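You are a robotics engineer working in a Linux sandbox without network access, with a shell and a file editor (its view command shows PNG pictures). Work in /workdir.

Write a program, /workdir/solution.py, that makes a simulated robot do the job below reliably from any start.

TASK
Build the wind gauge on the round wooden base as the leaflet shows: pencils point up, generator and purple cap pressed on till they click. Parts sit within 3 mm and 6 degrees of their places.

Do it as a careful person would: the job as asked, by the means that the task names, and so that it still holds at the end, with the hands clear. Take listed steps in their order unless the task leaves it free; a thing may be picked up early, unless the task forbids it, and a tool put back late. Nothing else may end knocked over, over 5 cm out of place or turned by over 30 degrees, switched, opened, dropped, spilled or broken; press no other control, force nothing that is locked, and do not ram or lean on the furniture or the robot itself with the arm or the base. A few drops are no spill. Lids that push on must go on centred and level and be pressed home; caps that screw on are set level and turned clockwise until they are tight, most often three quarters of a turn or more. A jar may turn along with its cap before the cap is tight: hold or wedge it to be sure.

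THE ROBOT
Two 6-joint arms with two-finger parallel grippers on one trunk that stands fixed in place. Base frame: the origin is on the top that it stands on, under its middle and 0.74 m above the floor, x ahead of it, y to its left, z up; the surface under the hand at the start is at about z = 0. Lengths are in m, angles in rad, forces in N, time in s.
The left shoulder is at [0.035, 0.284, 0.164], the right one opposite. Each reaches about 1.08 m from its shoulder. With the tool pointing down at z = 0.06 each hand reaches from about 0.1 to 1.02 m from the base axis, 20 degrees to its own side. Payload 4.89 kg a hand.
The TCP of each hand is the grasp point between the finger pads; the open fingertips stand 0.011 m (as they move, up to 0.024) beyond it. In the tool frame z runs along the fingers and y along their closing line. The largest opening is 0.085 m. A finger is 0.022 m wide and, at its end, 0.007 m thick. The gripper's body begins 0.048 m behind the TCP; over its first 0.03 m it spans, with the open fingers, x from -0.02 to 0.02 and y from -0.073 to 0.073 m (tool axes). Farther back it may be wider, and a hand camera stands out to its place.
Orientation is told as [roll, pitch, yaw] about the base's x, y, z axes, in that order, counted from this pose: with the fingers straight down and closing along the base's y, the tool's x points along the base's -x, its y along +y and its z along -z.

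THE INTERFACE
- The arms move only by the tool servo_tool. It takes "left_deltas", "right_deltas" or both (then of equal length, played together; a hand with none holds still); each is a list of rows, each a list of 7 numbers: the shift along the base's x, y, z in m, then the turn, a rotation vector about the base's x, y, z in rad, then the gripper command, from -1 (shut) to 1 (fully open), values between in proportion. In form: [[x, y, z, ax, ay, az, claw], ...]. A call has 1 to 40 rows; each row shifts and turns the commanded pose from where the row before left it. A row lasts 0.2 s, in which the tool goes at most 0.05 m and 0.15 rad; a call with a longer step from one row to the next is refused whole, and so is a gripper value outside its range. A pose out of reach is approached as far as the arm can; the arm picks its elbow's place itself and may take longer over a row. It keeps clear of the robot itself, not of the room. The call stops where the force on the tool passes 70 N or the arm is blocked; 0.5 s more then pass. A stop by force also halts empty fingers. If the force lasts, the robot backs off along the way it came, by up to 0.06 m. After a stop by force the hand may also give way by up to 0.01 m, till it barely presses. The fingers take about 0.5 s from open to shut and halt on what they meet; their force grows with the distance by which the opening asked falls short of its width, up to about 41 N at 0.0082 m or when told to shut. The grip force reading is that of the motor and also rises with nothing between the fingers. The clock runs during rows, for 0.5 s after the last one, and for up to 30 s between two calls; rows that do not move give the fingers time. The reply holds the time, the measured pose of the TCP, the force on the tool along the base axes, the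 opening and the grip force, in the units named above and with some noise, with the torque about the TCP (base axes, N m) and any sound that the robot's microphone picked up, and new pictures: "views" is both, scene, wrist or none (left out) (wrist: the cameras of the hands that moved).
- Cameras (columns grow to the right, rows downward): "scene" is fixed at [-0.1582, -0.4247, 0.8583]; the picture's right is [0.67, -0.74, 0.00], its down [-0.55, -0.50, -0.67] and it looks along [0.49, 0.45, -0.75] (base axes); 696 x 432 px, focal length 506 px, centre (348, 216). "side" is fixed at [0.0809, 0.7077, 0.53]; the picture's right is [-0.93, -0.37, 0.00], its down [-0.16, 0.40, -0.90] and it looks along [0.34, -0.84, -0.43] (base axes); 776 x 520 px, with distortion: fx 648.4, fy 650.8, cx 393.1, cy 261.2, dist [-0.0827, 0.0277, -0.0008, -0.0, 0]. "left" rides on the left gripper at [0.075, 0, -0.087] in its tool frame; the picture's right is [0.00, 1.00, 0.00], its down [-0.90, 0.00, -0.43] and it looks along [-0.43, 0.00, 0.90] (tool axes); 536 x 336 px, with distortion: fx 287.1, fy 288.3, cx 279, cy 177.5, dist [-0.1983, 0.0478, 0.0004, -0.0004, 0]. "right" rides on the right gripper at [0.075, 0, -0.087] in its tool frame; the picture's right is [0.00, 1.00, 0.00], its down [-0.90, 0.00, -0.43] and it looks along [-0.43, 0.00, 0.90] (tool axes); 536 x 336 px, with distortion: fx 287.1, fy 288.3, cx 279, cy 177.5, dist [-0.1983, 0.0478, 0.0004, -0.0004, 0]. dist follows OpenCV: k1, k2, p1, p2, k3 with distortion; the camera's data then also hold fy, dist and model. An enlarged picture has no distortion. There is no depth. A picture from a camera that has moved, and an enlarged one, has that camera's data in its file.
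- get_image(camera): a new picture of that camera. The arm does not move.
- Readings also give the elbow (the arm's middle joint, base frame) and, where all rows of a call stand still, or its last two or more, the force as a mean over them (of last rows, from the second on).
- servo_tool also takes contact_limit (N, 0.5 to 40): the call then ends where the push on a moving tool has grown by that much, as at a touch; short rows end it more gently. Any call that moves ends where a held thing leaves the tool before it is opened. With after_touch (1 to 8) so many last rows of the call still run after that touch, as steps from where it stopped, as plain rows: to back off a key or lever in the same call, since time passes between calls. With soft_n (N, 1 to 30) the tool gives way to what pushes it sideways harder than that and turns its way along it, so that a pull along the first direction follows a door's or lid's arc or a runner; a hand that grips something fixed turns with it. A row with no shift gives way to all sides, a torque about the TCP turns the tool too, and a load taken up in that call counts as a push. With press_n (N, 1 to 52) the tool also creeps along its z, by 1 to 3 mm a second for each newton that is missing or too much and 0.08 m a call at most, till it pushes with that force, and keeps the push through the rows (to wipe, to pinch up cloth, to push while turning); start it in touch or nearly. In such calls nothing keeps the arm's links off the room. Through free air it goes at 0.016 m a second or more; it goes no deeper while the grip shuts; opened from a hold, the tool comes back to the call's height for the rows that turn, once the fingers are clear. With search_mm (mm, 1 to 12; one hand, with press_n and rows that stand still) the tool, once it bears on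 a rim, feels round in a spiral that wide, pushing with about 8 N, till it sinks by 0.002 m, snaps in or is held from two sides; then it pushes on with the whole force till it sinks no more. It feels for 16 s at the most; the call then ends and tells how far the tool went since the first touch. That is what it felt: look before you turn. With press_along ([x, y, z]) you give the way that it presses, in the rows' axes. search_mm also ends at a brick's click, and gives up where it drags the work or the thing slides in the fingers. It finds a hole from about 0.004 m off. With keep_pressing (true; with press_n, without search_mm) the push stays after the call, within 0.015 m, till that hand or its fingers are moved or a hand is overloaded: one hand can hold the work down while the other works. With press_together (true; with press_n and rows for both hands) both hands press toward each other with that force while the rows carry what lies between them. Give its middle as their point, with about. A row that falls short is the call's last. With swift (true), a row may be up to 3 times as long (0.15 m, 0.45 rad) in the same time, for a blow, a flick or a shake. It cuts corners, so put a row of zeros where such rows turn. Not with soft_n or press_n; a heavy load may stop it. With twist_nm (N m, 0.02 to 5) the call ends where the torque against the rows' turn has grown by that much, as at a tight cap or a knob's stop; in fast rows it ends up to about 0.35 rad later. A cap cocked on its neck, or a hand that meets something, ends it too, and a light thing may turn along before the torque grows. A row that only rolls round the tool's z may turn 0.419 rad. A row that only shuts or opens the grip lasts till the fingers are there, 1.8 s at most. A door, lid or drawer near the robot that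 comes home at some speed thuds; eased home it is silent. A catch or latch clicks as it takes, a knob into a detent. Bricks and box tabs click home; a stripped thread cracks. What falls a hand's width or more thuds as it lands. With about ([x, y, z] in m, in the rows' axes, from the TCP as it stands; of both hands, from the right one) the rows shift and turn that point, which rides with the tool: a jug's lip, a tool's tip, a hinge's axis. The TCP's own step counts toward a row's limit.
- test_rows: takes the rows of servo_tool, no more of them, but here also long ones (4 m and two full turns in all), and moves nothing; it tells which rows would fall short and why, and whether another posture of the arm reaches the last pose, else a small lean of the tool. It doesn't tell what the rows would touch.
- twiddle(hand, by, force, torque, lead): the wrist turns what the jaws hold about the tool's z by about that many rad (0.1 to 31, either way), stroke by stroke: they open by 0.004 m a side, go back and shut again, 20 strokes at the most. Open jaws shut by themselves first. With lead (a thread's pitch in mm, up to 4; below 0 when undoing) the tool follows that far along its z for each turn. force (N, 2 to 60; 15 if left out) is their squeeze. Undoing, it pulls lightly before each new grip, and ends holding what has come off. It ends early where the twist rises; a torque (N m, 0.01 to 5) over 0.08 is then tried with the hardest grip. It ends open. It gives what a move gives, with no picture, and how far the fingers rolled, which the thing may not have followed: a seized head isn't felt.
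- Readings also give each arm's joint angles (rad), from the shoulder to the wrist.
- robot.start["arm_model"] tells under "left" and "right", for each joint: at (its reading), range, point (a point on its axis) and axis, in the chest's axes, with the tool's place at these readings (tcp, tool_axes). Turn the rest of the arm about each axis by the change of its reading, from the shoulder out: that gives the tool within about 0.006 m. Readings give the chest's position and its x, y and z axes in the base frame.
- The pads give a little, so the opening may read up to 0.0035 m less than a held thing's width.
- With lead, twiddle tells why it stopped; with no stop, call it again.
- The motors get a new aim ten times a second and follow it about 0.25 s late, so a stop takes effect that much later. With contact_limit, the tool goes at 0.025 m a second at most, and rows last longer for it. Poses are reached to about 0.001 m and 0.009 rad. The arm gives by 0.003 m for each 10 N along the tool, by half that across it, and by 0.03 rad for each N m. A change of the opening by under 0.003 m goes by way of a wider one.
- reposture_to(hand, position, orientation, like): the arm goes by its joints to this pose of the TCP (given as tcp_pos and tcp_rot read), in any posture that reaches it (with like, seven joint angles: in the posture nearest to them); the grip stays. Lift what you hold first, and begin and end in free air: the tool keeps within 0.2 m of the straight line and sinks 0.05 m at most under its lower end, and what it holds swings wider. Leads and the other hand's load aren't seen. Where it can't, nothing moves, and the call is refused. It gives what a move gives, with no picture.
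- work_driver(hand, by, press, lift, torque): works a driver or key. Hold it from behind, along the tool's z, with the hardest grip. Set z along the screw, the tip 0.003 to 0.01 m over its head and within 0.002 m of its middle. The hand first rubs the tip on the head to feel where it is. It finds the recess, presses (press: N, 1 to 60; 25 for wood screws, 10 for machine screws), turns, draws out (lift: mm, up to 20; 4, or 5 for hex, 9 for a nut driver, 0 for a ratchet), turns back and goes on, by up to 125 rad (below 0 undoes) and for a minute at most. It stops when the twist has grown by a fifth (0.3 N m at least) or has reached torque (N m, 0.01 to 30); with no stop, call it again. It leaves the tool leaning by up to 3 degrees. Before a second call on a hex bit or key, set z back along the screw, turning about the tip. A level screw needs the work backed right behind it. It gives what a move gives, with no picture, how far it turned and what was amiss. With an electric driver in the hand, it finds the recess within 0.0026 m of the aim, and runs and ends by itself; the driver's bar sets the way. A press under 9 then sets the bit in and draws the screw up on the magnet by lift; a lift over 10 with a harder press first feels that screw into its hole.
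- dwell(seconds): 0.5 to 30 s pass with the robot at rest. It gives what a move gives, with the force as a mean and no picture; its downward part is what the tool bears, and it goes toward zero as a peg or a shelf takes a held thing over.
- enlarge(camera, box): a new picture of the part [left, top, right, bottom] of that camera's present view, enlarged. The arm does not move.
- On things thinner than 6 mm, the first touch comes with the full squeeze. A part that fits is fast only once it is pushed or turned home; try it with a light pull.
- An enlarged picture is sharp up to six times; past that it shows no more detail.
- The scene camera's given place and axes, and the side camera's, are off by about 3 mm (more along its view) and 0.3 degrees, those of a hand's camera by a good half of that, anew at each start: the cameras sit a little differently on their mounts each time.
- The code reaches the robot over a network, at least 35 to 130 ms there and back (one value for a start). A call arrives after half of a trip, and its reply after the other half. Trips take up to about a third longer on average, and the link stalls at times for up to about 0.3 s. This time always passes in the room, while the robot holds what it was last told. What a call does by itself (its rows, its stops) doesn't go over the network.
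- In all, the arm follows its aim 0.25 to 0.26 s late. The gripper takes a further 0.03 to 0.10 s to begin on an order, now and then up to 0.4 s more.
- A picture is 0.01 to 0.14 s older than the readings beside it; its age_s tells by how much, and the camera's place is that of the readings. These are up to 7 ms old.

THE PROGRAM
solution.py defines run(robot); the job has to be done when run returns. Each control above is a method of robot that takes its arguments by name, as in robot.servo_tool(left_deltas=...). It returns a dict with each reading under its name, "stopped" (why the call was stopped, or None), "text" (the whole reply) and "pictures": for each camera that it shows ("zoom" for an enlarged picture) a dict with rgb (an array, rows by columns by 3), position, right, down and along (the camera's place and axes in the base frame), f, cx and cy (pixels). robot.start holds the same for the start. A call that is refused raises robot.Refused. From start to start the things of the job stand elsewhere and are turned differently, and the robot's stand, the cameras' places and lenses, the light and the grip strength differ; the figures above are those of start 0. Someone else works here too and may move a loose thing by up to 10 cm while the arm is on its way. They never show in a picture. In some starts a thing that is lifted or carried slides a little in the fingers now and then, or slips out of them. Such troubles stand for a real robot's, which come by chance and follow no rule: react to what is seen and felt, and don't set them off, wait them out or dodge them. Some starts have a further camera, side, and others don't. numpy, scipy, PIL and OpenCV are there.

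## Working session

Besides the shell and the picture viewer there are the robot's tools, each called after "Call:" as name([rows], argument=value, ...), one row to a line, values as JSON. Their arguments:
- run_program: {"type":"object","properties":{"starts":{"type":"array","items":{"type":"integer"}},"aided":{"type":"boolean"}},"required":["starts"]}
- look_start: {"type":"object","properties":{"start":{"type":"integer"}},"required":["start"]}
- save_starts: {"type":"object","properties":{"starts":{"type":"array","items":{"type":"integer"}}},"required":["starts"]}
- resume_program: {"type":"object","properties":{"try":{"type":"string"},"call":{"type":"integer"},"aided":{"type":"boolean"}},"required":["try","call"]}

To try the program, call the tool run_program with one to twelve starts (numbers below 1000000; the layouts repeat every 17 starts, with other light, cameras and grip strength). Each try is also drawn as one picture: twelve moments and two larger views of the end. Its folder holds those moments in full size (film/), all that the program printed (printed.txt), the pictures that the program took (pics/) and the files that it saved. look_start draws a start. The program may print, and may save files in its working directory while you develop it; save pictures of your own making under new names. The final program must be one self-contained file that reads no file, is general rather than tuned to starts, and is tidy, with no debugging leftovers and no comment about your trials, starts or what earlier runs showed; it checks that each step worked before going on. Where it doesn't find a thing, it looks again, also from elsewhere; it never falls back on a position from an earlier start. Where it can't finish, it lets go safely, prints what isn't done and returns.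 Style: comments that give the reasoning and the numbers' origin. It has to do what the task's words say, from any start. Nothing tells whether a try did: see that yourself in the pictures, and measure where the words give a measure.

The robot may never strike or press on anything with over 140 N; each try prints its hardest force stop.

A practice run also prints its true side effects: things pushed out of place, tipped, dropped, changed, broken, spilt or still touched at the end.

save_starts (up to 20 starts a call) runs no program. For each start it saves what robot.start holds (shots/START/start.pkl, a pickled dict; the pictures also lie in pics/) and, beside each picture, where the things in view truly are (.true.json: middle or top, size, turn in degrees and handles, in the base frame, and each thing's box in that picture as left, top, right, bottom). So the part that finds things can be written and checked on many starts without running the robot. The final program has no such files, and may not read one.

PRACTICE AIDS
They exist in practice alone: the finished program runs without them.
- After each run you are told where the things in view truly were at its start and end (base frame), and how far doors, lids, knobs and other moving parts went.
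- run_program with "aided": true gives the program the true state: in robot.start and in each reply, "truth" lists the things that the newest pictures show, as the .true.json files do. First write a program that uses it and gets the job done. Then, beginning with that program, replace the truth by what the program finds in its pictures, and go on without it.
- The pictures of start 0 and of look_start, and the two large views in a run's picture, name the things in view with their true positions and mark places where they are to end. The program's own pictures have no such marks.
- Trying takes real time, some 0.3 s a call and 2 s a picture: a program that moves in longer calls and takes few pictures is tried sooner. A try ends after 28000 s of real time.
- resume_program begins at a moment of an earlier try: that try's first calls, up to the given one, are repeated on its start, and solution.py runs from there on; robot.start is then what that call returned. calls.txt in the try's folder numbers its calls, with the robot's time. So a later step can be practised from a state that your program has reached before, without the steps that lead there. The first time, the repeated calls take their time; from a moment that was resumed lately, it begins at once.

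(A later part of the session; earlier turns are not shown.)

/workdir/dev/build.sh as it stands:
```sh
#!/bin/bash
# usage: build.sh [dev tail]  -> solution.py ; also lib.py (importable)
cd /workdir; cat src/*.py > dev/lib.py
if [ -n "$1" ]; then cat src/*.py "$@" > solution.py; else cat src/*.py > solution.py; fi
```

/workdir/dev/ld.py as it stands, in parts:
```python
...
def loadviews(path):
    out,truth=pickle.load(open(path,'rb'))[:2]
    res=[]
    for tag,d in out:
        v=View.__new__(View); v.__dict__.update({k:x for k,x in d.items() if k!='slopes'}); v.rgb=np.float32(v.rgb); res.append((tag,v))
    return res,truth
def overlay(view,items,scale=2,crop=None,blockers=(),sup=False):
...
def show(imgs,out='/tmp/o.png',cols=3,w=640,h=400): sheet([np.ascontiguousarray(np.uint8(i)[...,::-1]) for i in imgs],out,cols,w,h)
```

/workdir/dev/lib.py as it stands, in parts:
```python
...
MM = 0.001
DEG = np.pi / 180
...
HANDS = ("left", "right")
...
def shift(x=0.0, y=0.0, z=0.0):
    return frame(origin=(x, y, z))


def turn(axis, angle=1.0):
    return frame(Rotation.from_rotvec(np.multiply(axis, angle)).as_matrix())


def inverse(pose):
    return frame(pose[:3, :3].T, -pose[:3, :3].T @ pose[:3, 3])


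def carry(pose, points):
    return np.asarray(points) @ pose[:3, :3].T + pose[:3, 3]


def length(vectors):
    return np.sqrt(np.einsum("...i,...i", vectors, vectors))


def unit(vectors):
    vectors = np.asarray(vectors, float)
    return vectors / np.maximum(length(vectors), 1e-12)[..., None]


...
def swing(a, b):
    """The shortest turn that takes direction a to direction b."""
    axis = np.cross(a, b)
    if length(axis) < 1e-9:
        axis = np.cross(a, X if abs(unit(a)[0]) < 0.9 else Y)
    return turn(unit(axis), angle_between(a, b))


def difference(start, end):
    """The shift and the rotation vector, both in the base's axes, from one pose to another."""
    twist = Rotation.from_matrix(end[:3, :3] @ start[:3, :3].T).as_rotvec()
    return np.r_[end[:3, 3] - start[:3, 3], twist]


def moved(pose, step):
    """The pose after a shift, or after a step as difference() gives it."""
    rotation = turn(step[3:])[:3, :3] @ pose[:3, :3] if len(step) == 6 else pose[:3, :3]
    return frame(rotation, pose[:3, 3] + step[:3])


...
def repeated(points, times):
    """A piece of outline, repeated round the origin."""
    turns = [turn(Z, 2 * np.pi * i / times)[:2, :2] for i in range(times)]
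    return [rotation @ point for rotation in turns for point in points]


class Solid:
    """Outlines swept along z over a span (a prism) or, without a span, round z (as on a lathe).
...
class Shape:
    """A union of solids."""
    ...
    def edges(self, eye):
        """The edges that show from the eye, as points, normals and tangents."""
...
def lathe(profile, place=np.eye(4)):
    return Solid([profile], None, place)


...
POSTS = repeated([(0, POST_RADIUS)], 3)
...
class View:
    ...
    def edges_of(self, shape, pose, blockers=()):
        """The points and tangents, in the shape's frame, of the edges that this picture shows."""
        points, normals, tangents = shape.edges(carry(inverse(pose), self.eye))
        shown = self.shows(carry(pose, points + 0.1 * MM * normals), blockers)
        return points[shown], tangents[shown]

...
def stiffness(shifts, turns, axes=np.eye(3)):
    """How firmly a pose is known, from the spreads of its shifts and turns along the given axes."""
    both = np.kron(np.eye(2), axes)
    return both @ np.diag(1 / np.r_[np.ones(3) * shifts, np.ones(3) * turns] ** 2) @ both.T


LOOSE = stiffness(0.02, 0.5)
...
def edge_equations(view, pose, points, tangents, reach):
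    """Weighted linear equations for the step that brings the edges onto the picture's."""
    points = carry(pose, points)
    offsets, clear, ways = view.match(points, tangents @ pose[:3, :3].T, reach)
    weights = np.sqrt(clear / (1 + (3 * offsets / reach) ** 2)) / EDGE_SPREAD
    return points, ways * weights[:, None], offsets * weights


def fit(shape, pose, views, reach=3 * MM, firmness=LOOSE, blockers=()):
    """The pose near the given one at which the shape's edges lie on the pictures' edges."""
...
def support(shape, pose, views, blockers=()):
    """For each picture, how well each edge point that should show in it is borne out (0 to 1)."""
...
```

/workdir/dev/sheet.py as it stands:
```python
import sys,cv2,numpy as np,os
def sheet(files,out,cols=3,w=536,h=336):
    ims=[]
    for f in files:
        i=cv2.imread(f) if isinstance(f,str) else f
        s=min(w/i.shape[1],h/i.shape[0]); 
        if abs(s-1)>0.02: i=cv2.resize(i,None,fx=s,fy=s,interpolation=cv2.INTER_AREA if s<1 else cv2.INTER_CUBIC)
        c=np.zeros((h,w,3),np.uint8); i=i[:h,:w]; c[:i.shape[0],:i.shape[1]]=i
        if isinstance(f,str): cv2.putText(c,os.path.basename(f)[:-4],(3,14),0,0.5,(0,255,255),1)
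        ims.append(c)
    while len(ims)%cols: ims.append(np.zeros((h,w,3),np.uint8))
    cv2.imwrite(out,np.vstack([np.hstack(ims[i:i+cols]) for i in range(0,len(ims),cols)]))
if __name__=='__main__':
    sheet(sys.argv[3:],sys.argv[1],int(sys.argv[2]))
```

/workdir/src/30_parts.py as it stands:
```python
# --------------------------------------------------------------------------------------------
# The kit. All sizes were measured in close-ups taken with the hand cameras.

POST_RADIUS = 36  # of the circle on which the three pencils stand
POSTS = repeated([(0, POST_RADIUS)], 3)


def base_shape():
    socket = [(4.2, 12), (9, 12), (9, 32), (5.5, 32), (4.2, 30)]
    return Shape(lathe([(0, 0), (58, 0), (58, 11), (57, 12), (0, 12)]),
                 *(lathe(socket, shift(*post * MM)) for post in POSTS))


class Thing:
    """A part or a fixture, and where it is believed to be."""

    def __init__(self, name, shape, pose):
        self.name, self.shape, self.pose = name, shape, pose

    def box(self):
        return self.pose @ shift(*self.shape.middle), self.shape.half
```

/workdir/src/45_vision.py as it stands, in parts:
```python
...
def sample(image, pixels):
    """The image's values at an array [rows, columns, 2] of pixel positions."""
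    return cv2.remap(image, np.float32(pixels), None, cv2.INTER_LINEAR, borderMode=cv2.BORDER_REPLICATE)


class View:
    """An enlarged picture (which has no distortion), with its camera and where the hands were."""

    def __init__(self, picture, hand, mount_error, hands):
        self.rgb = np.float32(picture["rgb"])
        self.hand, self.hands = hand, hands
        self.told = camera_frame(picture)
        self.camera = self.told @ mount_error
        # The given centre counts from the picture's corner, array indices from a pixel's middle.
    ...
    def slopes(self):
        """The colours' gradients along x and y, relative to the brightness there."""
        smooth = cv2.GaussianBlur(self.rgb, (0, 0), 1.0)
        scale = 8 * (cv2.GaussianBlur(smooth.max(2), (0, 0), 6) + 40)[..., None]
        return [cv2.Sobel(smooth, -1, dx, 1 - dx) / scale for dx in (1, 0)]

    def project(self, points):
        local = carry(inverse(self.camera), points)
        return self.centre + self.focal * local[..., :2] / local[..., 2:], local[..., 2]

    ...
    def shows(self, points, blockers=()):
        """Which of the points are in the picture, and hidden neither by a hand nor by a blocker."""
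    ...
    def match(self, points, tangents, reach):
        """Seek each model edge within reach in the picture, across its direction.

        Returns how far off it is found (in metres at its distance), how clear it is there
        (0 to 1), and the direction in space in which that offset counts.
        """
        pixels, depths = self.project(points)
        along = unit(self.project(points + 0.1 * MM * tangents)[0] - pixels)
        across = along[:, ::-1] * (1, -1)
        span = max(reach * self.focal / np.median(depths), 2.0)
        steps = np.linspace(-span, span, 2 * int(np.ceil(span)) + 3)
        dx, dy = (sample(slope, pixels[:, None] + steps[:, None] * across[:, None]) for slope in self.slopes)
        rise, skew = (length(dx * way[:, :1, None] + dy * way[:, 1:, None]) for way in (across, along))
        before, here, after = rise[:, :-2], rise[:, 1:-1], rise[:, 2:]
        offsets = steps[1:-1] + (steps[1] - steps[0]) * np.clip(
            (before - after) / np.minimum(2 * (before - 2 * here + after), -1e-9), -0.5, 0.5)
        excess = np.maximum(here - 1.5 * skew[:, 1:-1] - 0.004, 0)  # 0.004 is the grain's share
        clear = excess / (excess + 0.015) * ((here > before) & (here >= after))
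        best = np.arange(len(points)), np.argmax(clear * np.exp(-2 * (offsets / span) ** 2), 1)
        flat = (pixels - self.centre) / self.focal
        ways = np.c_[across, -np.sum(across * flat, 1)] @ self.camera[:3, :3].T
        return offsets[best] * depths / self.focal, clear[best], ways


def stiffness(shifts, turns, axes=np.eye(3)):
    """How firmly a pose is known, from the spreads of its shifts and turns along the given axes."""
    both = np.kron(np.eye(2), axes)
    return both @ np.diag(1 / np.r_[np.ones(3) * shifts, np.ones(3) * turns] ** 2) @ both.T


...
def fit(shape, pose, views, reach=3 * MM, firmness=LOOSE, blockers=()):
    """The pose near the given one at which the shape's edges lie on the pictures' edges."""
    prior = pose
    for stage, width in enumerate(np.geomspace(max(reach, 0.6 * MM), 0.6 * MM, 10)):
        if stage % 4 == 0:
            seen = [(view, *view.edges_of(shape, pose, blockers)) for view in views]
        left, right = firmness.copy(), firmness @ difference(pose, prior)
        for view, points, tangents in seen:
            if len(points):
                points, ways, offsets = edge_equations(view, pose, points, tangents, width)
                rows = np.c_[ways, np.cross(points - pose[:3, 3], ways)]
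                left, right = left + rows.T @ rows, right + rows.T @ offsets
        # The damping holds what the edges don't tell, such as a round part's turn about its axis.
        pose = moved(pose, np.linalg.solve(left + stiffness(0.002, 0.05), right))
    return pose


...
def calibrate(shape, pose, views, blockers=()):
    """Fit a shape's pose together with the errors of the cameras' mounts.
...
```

View /tmp/o.png

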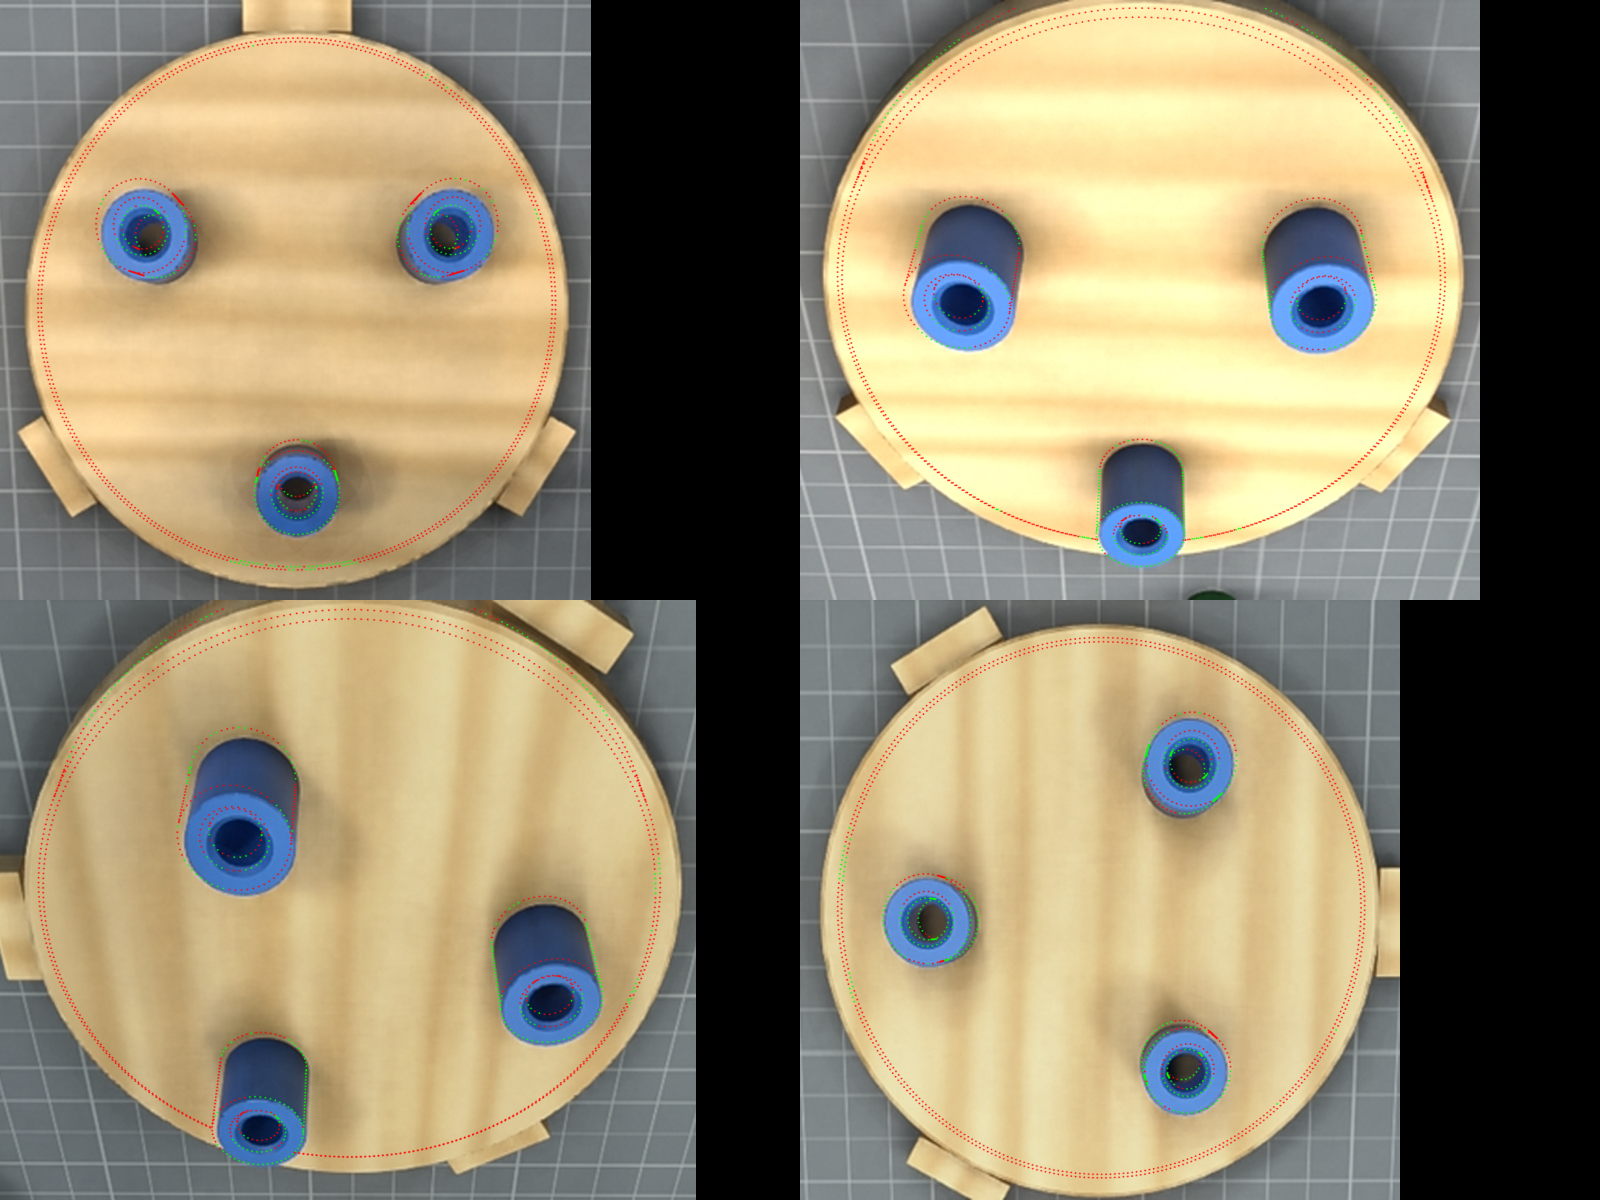

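```bash
cd /workdir && cat > dev/dimfit.py <<'EOF'
from ld import *
from scipy.spatial import cKDTree
def dimfit(make,par,poses,groups,free,cams=False,firm=LOOSE,reaches=(2,1.5,1,0.8,0.6,0.5,0.4,0.4),blockers=(),errors=None,sp=0.4,fixed=None):
    """poses: list, groups: list of view lists (one per pose)"""
    old=Solid.SPACING; Solid.SPACING=sp*MM
    par=dict(par); poses=list(poses); errors=errors or {h:np.eye(4) for h in HANDS}; par0=dict(par); p0=list(poses)
    n=len(free); N=n+12+6*len(poses)
    for reach in reaches:
        S=make(**par); P=[make(**{**par,k:par[k]+0.1}) for k in free]
        A=np.zeros((N,N)); b=np.zeros(N)
        A[:n,:n]+=np.eye(n)/1.0**2
        A[n:n+12,n:n+12]+=np.diag(np.tile(np.diag(stiffness(0.002,0.2*DEG)),2))*(1 if cams else 1e9)
        if cams: b[n:n+12]+=A[n:n+12,n:n+12]@np.concatenate([difference(errors[h],np.eye(4)) for h in HANDS])
        res=[]
        for g,(pose,views) in enumerate(zip(poses,groups)):
            s=slice(n+12+6*g,n+18+6*g); A[s,s]+=firm+stiffness(0.01,0.05); b[s]+=firm@difference(pose,p0[g])
            for v in views:
                loc,tg=v.edges_of(S,pose,blockers)
                if not len(loc): continue
                pts,ways,off=edge_equations(v,pose,loc,tg,reach*MM)
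                rows=np.zeros((len(pts),N))
                eye=carry(inverse(pose),v.eye)
                for i,Q in enumerate(P):
                    qp,_,qt=Q.edges(eye); d,j=cKDTree(qp).query(loc); dd=qp[j]-loc
                    tt=unit(tg+qt[j]*np.sign(np.sum(tg*qt[j],1))[:,None]); dd-=tt*np.sum(dd*tt,1)[:,None]
                    dd[length(dd)>0.25*MM]=0; dd[np.abs(np.sum(tg*qt[j],1))<0.9]=0
                    rows[:,i]=np.sum(ways*(dd@pose[:3,:3].T),1)/0.1
                rows[:,s]=np.c_[ways,np.cross(pts-pose[:3,3],ways)]
                f=n+6*HANDS.index(v.hand); ax=v.told[:3,:3]
                rows[:,f:f+6]=-np.c_[ways@ax,np.cross(pts-v.eye,ways)@ax]
                A+=rows.T@rows; b+=rows.T@off
                w=length(ways); res.append((np.sum(off**2),np.sum(w**2)))
        x=np.linalg.solve(A,b); cov=np.sqrt(np.diag(np.linalg.inv(A)))
        for i,k in enumerate(free): par[k]+=x[i]
        poses=[moved(p,x[n+12+6*g:n+18+6*g]) for g,p in enumerate(poses)]
        if cams:
            errors={h:moved(errors[h],x[n+6*i:n+6*i+6]) for i,h in enumerate(HANDS)}
            for views in groups:
                for v in views: v.camera=v.told@errors[v.hand]
    print('rms mm',np.round([1000*np.sqrt(a/max(b_,1e-9)) for a,b_ in res],3))
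    print({k:(round(float(par[k]),2),round(float(cov[i]),2)) for i,k in enumerate(free)})
    for p in poses: print('pose',np.round(p[:3,3]*1000,2),np.round(Rotation.from_matrix(p[:3,:3]).as_euler('xyz',degrees=True),2))
    if cams:
        for h in HANDS: print(h,np.round(difference(np.eye(4),errors[h])*np.r_[[1000]*3,[57.3]*3],3))
    Solid.SPACING=old
    return par,poses,errors
EOF
cat > /tmp/a.py <<'EOF'
from dimfit import *
V,truth=loadviews('runs/010_start0/views.pkl')
def mk(R=62,H=12,c=1,pr=35.5,ro=9,top=32,rb=4.2,rc=5.5,dc=2):
    socket = [(rb, H), (ro, H), (ro, top), (rc, top), (rb, top-dc)]
    return Shape(lathe([(0, 0), (R, 0), (R, H-c), (R-c, H), (0, H)]),*(lathe(socket, shift(*post * MM)) for post in repeated([(0,pr)],3)))
cal=[v for t,v in V if t[0]=='cal']
pose=shift(0.335,-0.045,0.012)@turn(Z,-90*DEG)
par=dict(R=62,H=12,c=1,pr=35.5,ro=9,top=32,rb=4.2,rc=5.5,dc=2)
par,(p,),err=dimfit(mk,par,[pose],[cal],['R','H','c','pr','ro','rb','rc','dc'],cams=True,sp=0.7,reaches=(3,2,2,1.5,1,0.8,0.6,0.5,0.4,0.4))
pickle.dump(err,open('dev/err10.pkl','wb'))
B=mk(**par)
show([overlay(cal[i],[(B,p)],3,crop=20,sup=True) for i in (0,2,9,7)],cols=2,w=800,h=600)
EOF
time dev/py /tmp/a.py
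```

```text
rms mm [0.219 0.115 0.192 0.194 0.23  0.192 0.133 0.096 0.128 0.104 0.109 0.189]
{'R': (61.73, 0.03), 'H': (11.32, 0.03), 'c': (0.02, 0.03), 'pr': (35.93, 0.01), 'ro': (8.88, 0.01), 'rb': (4.14, 0.02), 'rc': (5.04, 0.02), 'dc': (1.12, 0.06)}
pose [335.45 -45.36  10.91] [ 1.000e-02  1.200e-01 -8.994e+01]
left [-1.869  4.72  -0.959  1.226  0.567 -0.135]
right [ 0.109 -0.412 -0.898  0.132 -0.018 -0.138]
real	0m27.349s
user	0m26.805s
sys	0m0.503s
```

View /tmp/o.png

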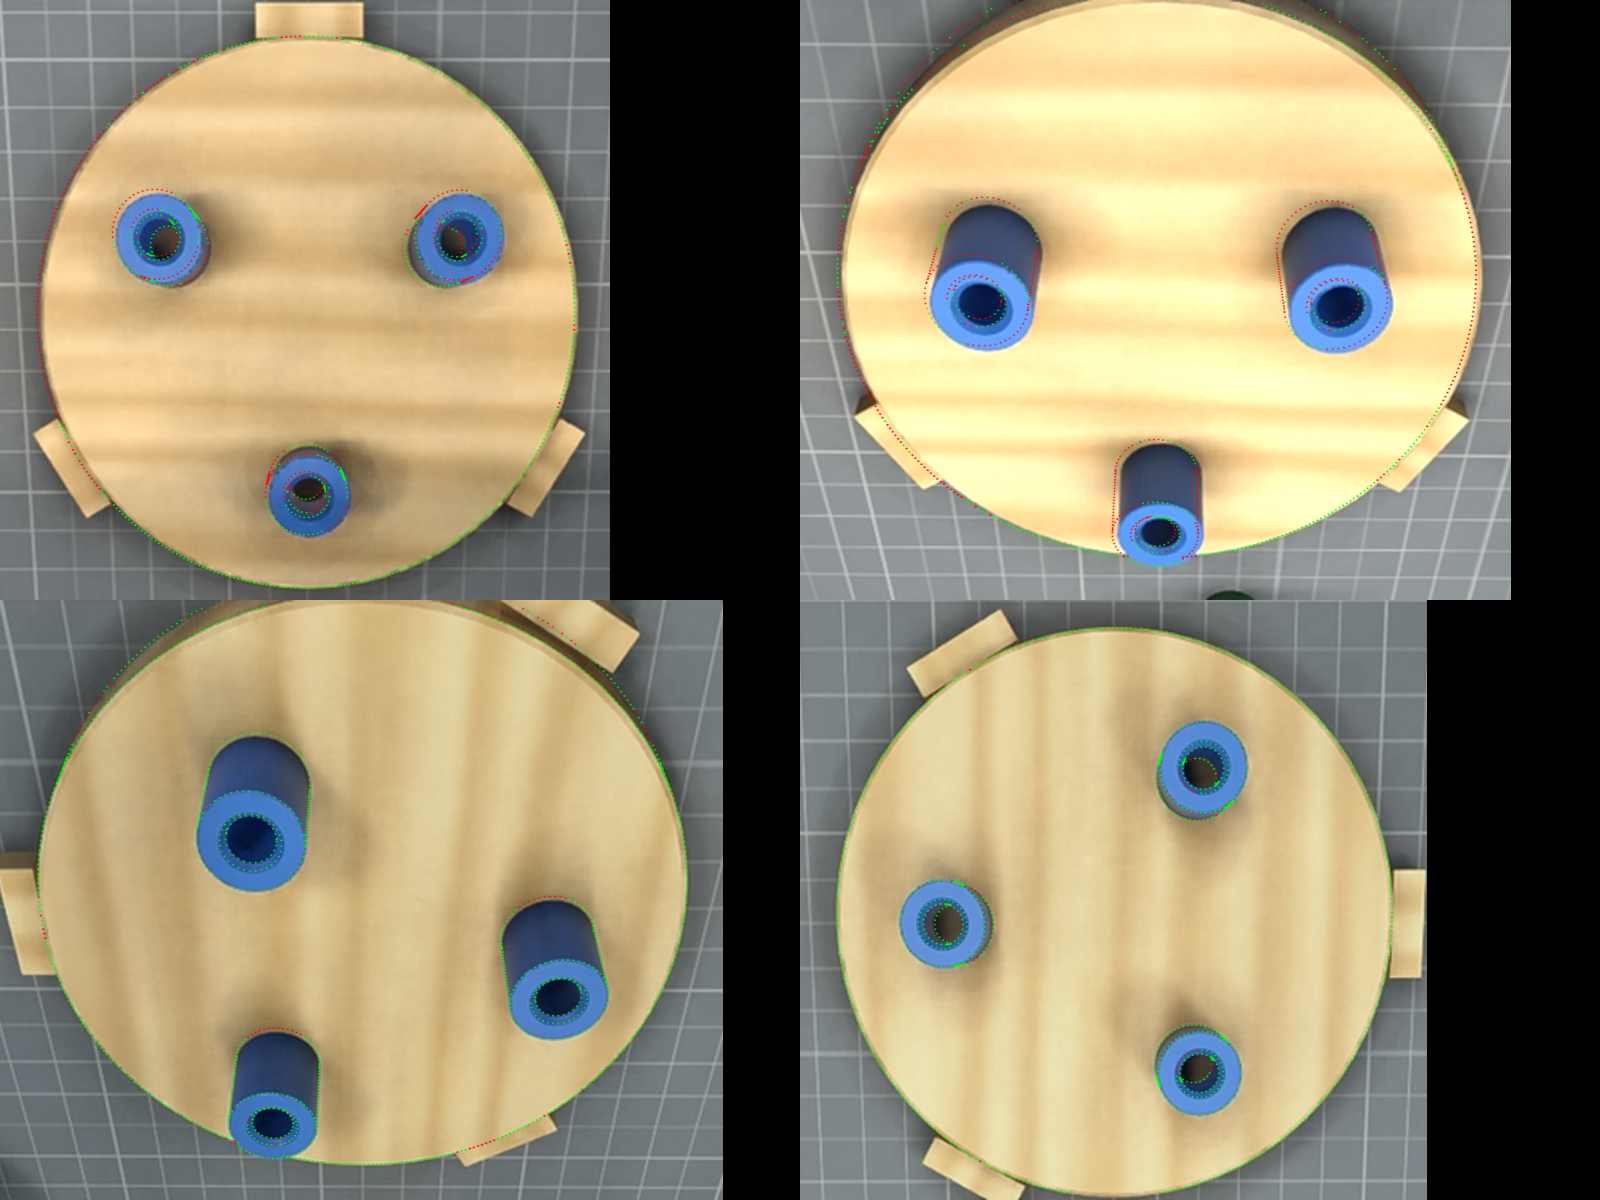

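```bash
cd /workdir && python - <<'EOF'
s=open('src/45_vision.py').read()
new='''class Cutout:
    """The surroundings of a spot in a picture, turned to face the spot and scaled to cells."""
    BINS = 12  # of an edge's direction

    def __init__(self, view, spot, radius, cell):
        self.spot, self.cell, self.count = spot, cell, int(radius / cell) + 2
        self.distance = length(spot - view.eye)
        self.axes = (swing(view.camera[:3, 2], spot - view.eye) @ view.camera)[:3, :3]
        self.eye = view.eye
        cells = np.moveaxis(np.mgrid[-self.count:self.count + 1, -self.count:self.count + 1][::-1], 0, -1)
        grid = spot + cell * cells @ self.axes[:, :2].T
        coarseness = cell * view.focal / self.distance
        smooth = cv2.GaussianBlur(view.rgb, (0, 0), max(0.7, 0.55 * coarseness))
        self.rgb = sample(smooth, view.project(grid)[0])
        self.shown = view.shows(grid.reshape(-1, 3)).reshape(grid.shape[:2])
        self.maps = self.edge_maps(cells + self.count) * self.shown

    def edge_maps(self, pixels):
        """For each direction, how clearly an edge that runs across it passes near each cell."""
        dx, dy = relative_slopes(self.rgb)
        xx, xy, yy = (np.sum(a * b, 2) for a, b in ((dx, dx), (dx, dy), (dy, dy)))
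        rise, angle = np.sqrt(np.hypot(xx - yy, 2 * xy)), np.arctan2(2 * xy, xx - yy) / 2
        across = np.stack([np.cos(angle), np.sin(angle)], -1)
        crest = (rise >= sample(rise, pixels + across)) & (rise > sample(rise, pixels - across))
        clear = clearness(rise) * crest
        apart = np.abs((angle / np.pi * self.BINS - np.arange(self.BINS)[:, None, None] + self.BINS / 2)
                       % self.BINS - self.BINS / 2)
        lines = np.float32(clear * np.clip(2 - apart, 0, 1))
        return np.array([np.minimum(2.2 * cv2.GaussianBlur(each, (0, 0), 0.9), 1) for each in lines])

    def template(self, points, tangents):
        """The rows of cells (map, down, right), counted from the middle, that edges fall on."""
        local, along = (points - self.eye) @ self.axes, tangents @ self.axes
        flat = local[..., :2] / local[..., 2:]
        along = along[..., :2] - flat * along[..., 2:]
        bins = np.round(np.arctan2(along[..., 0], -along[..., 1]) / np.pi * self.BINS) % self.BINS
        return np.concatenate([bins[..., None], np.round(flat[..., ::-1] * self.distance / self.cell)], -1).astype(int)

    def scores(self, cells, reach, maps=None):
        """The mean of the maps over a template's cells, for all shifts within reach."""
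        steps = int(reach / self.cell)
        maps = np.pad(self.maps if maps is None else maps, ((0, 0), (steps, steps), (steps, steps)))
        windows = np.lib.stride_tricks.sliding_window_view(maps, (2 * steps + 1,) * 2, (1, 2))
        down, right = np.clip(cells[:, 1:] + self.count, 0, 2 * self.count).T
        return windows[cells[:, 0], down, right].mean(0)

    def best_shift(self, scores):
        """The shift in space that belongs to the highest of the scores."""
        cells = np.array(np.unravel_index(np.argmax(scores), scores.shape)) - len(scores) // 2
        return self.axes[:, :2] @ cells[::-1] * self.cell


def nudge(shape, pose, views, reach, firmness, blockers=()):
    """The pose, shifted to where the shape's edges as a whole match the pictures best."""
    left, right = firmness[:3, :3].copy(), np.zeros(3)
    for view in views:
        points, tangents = view.edges_of(shape, pose, blockers)
        if len(points) > 10:
            points, spot = carry(pose, points), carry(pose, shape.middle)
            cut = Cutout(view, spot, length(shape.half) + reach, max(reach / 14, 0.35 * MM))
            scores = cut.scores(cut.template(points, tangents @ pose[:3, :3].T), reach)
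            weight = len(points) * scores.max() ** 2 / MM ** 2 / 100
            left += weight * cut.axes[:, :2] @ cut.axes[:, :2].T
            right += weight * cut.best_shift(scores)
    return moved(pose, np.linalg.solve(left, right))


def stiffness('''
s=s.replace('def stiffness(',new,1)
s=s.replace('''        smooth = cv2.GaussianBlur(self.rgb, (0, 0), 1.0)
        scale = 8 * (cv2.GaussianBlur(smooth.max(2), (0, 0), 6) + 40)[..., None]
        return [cv2.Sobel(smooth, -1, dx, 1 - dx) / scale for dx in (1, 0)]
''','''        return relative_slopes(cv2.GaussianBlur(self.rgb, (0, 0), 1.0))
''').replace('''        """The colours' gradients along x and y, relative to the brightness there."""
        return rel''','''        return rel''')
s=s.replace('''class View:''','''def relative_slopes(rgb):
    """The colours' gradients along x and y, relative to the brightness there."""
    scale = 8 * (cv2.GaussianBlur(rgb.max(2), (0, 0), 6) + 40)[..., None]
    return [cv2.Sobel(rgb, -1, dx, 1 - dx) / scale for dx in (1, 0)]


def clearness(rise):
    """How sure an edge with that relative gradient is, from 0 to 1."""
    excess = np.maximum(rise - 0.004, 0)  # 0.004 is the grain's share
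    return excess / (excess + 0.015)


class View:''')
s=s.replace('''        excess = np.maximum(here - 1.5 * skew[:, 1:-1] - 0.004, 0)  # 0.004 is the grain's share
        clear = excess / (excess + 0.015) * ((here > before) & (here >= after))
''','''        clear = clearness(here - 1.5 * skew[:, 1:-1]) * ((here > before) & (here >= after))
''')
s=s.replace('''    prior = pose
    for stage, width in enumerate(np.geomspace(max(reach, 0.6 * MM), 0.6 * MM, 10)):''','''    prior = pose
    if reach > 1.5 * MM:
        pose = nudge(shape, pose, views, reach, firmness, blockers)
    for stage, width in enumerate(np.geomspace(np.clip(reach / 2, 0.6 * MM, 2 * MM), 0.6 * MM, 10)):''')
open('src/45_vision.py','w').write(s)
s=open('src/30_parts.py').read()
s=s.replace("[(4.2, 12), (9, 12), (9, 32), (5.5, 32), (4.2, 30)]","[(4.1, 12), (9, 12), (9, 32), (5.1, 32), (4.1, 30.5)]").replace("(58, 0), (58, 11), (57, 12)","(62, 0), (62, 11), (61, 12)")
open('src/30_parts.py','w').write(s)
EOF
dev/build.sh dev/t_collect.py; cat > /tmp/a.py <<'EOF'
from dimfit import *
V,truth=loadviews('runs/010_start0/views.pkl')
B=base_shape()
cal=[v for t,v in V if t[0]=='cal']
pose=shift(0.335,-0.045,0.012)@turn(Z,-90*DEG)
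t=time.time(); p,err=calibrate(B,pose,cal); print('cal',time.time()-t)
print(np.round(difference(pose,p)*1000,2))
for h in HANDS: print(h,np.round(difference(np.eye(4),err[h])*np.r_[[1000]*3,[57.3]*3],3))
def mk(R=62,H=12,c=1,pr=35.5,ro=9,top=32,rb=4.2,rc=5.5,dc=2):
    socket = [(rb, H), (ro, H), (ro, top), (rc, top), (rb, top-dc)]
    return Shape(lathe([(0, 0), (R, 0), (R, H-c), (R-c, H), (0, H)]),*(lathe(socket, shift(*post * MM)) for post in repeated([(0,pr)],3)))
par=dict(R=62,H=12,c=1,pr=36,ro=9,top=32,rb=4.1,rc=5.1,dc=1.5)
par,(p,),err=dimfit(mk,par,[p],[cal],['R','H','c','pr','ro','rb','rc','dc'],cams=True,sp=0.7,reaches=(0.8,0.6,0.5,0.5,0.5),errors=err)
pickle.dump(err,open('dev/err10.pkl','wb'))
B=mk(**par)
show([overlay(cal[i],[(B,p)],3,crop=20,sup=True) for i in (0,2,3,9)],cols=2,w=800,h=600)
EOF
time dev/py /tmp/a.py
```

```text
cal 12.055663585662842
[ 0.39  0.13 -0.55 -7.32 -0.98 -2.35]
left [-1.725  2.208 -4.056  0.675  0.592 -0.039]
right [-0.103 -3.449 -2.96  -0.574 -0.01   0.045]
rms mm [0.183 0.138 0.201 0.207 0.187 0.232 0.232 0.203 0.158 0.123 0.167 0.189]
{'R': (62.59, 0.05), 'H': (11.77, 0.05), 'c': (0.56, 0.02), 'pr': (36.44, 0.03), 'ro': (9.02, 0.01), 'rb': (4.16, 0.02), 'rc': (5.22, 0.02), 'dc': (1.33, 0.08)}
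pose [335.41 -44.95  11.39] [ 4.000e-02 -4.500e-01 -9.015e+01]
left [-1.768  2.423 -6.377  0.568  0.501  0.191]
right [-0.42  -2.609 -5.484 -0.535  0.028  0.13 ]
real	0m26.971s
user	0m24.835s
sys	0m1.901s
```

View /tmp/o.png

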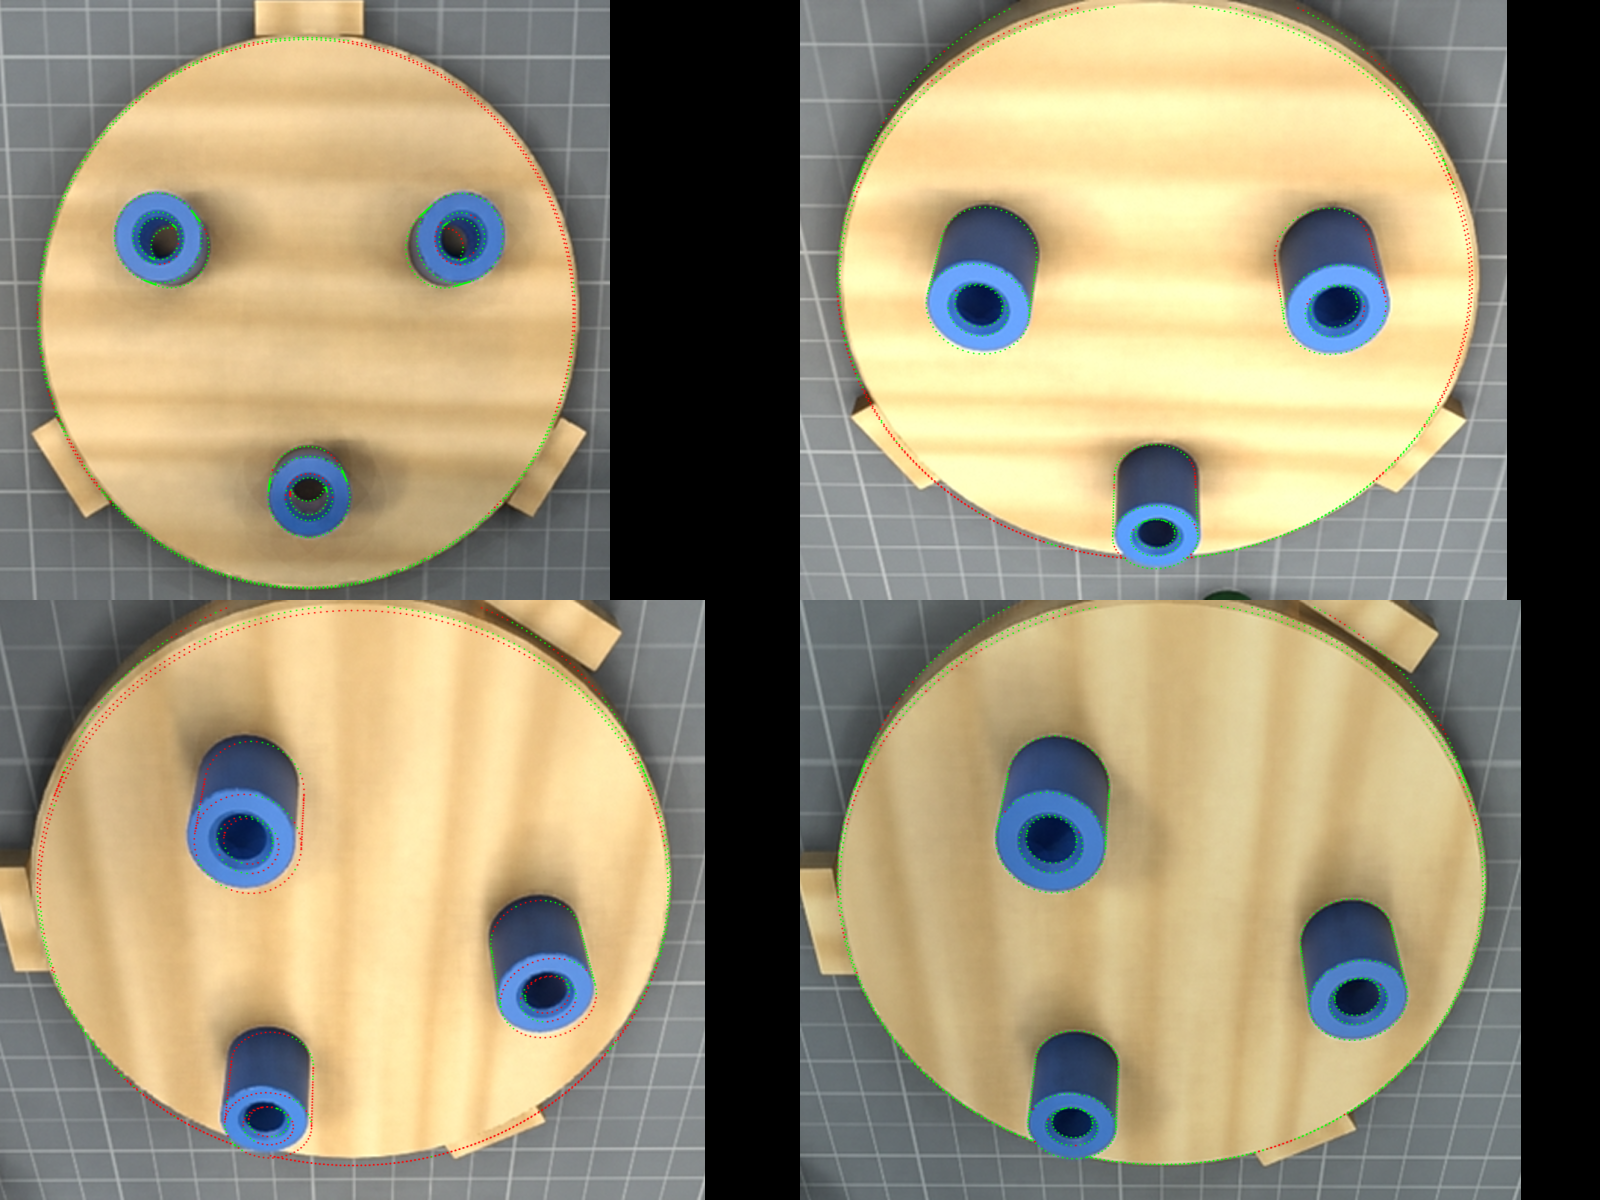

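```bash
cd /workdir && cat > /tmp/a.py <<'EOF'
from dimfit import *
V,truth=loadviews('runs/010_start0/views.pkl')
socket = [(4.1, 12), (9, 12), (9, 32), (5.1, 32), (4.1, 30.7)]
B=Shape(*(lathe(socket, shift(*post * MM)) for post in POSTS))
cal=[v for t,v in V if t[0]=='cal']
pose=shift(0.335,-0.045,0.012)@turn(Z,-90*DEG)
ims=[]
for v in cal:
    p=fit(B,pose,[v],6*MM,stiffness(0.004,0.3*DEG))
    c=carry(p,[0,0,.032])-carry(pose,[0,0,.032])
    print(v.hand,np.round(v.eye,3),np.round(c@v.camera[:3,:3]*1000,2),np.round(difference(pose,p)[3:]/DEG,2),round(support(B,p,[v])[0].mean(),2), np.round(v.centre,1),round(v.focal,1))
    ims.append(overlay(v,[(B,p)],3,crop=10,sup=True))
show(ims,cols=4,w=450,h=400)
EOF
time dev/py /tmp/a.py
```

```text
left [ 0.336 -0.046  0.253] [0.15 0.55 4.1 ] [-0.08 -0.01 -0.06] 0.88 [264.1 303.4] 546.4
left [ 0.335 -0.044  0.338] [-1.46  1.47  4.03] [-0.11 -0.19 -0.07] 0.92 [272.9 340.5] 771.9
left [ 0.211 -0.043  0.215] [0.42 0.09 3.88] [-0.05 -0.13 -0.18] 0.94 [268.4 334.6] 631.8
left [0.336 0.081 0.216] [-0.73 -1.06  3.19] [-0.16  0.05 -0.15] 0.94 [272.2 336.7] 635.5
left [ 0.335 -0.168  0.217] [-0.79  0.77  4.75] [ 0.18 -0.13 -0.19] 0.94 [271.  341.2] 634.5
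left [ 0.356 -0.044  0.253] [-0.62 -0.51  3.31] [-0.09  0.09 -0.05] 0.88 [263.  303.4] 546.4
right [ 0.334 -0.045  0.256] [-0.47  1.    2.54] [-0.19 -0.19 -0.08] 0.86 [268.4 295.1] 553.1
right [ 0.337 -0.045  0.336] [-0.28  0.42  2.18] [ 0.03 -0.04 -0.06] 0.93 [263.1 345.8] 763.2
right [ 0.209 -0.046  0.217] [-0.44  0.38  2.86] [ 0.05 -0.29 -0.06] 0.94 [262.4 334.6] 636.3
right [0.336 0.08  0.215] [0.55 0.33 3.17] [-0.34 -0.14 -0.03] 0.94 [264.8 336.6] 630.4
right [ 0.336 -0.17   0.218] [-0.32 -0.09  2.14] [ 0.32 -0.   -0.1 ] 0.95 [263.5 343.3] 633.1
right [ 0.357 -0.045  0.253] [0.89 1.08 2.41] [-0.29 -0.22 -0.05] 0.88 [264.  299.3] 548.0
real	0m4.597s
user	0m3.973s
sys	0m0.648s
```

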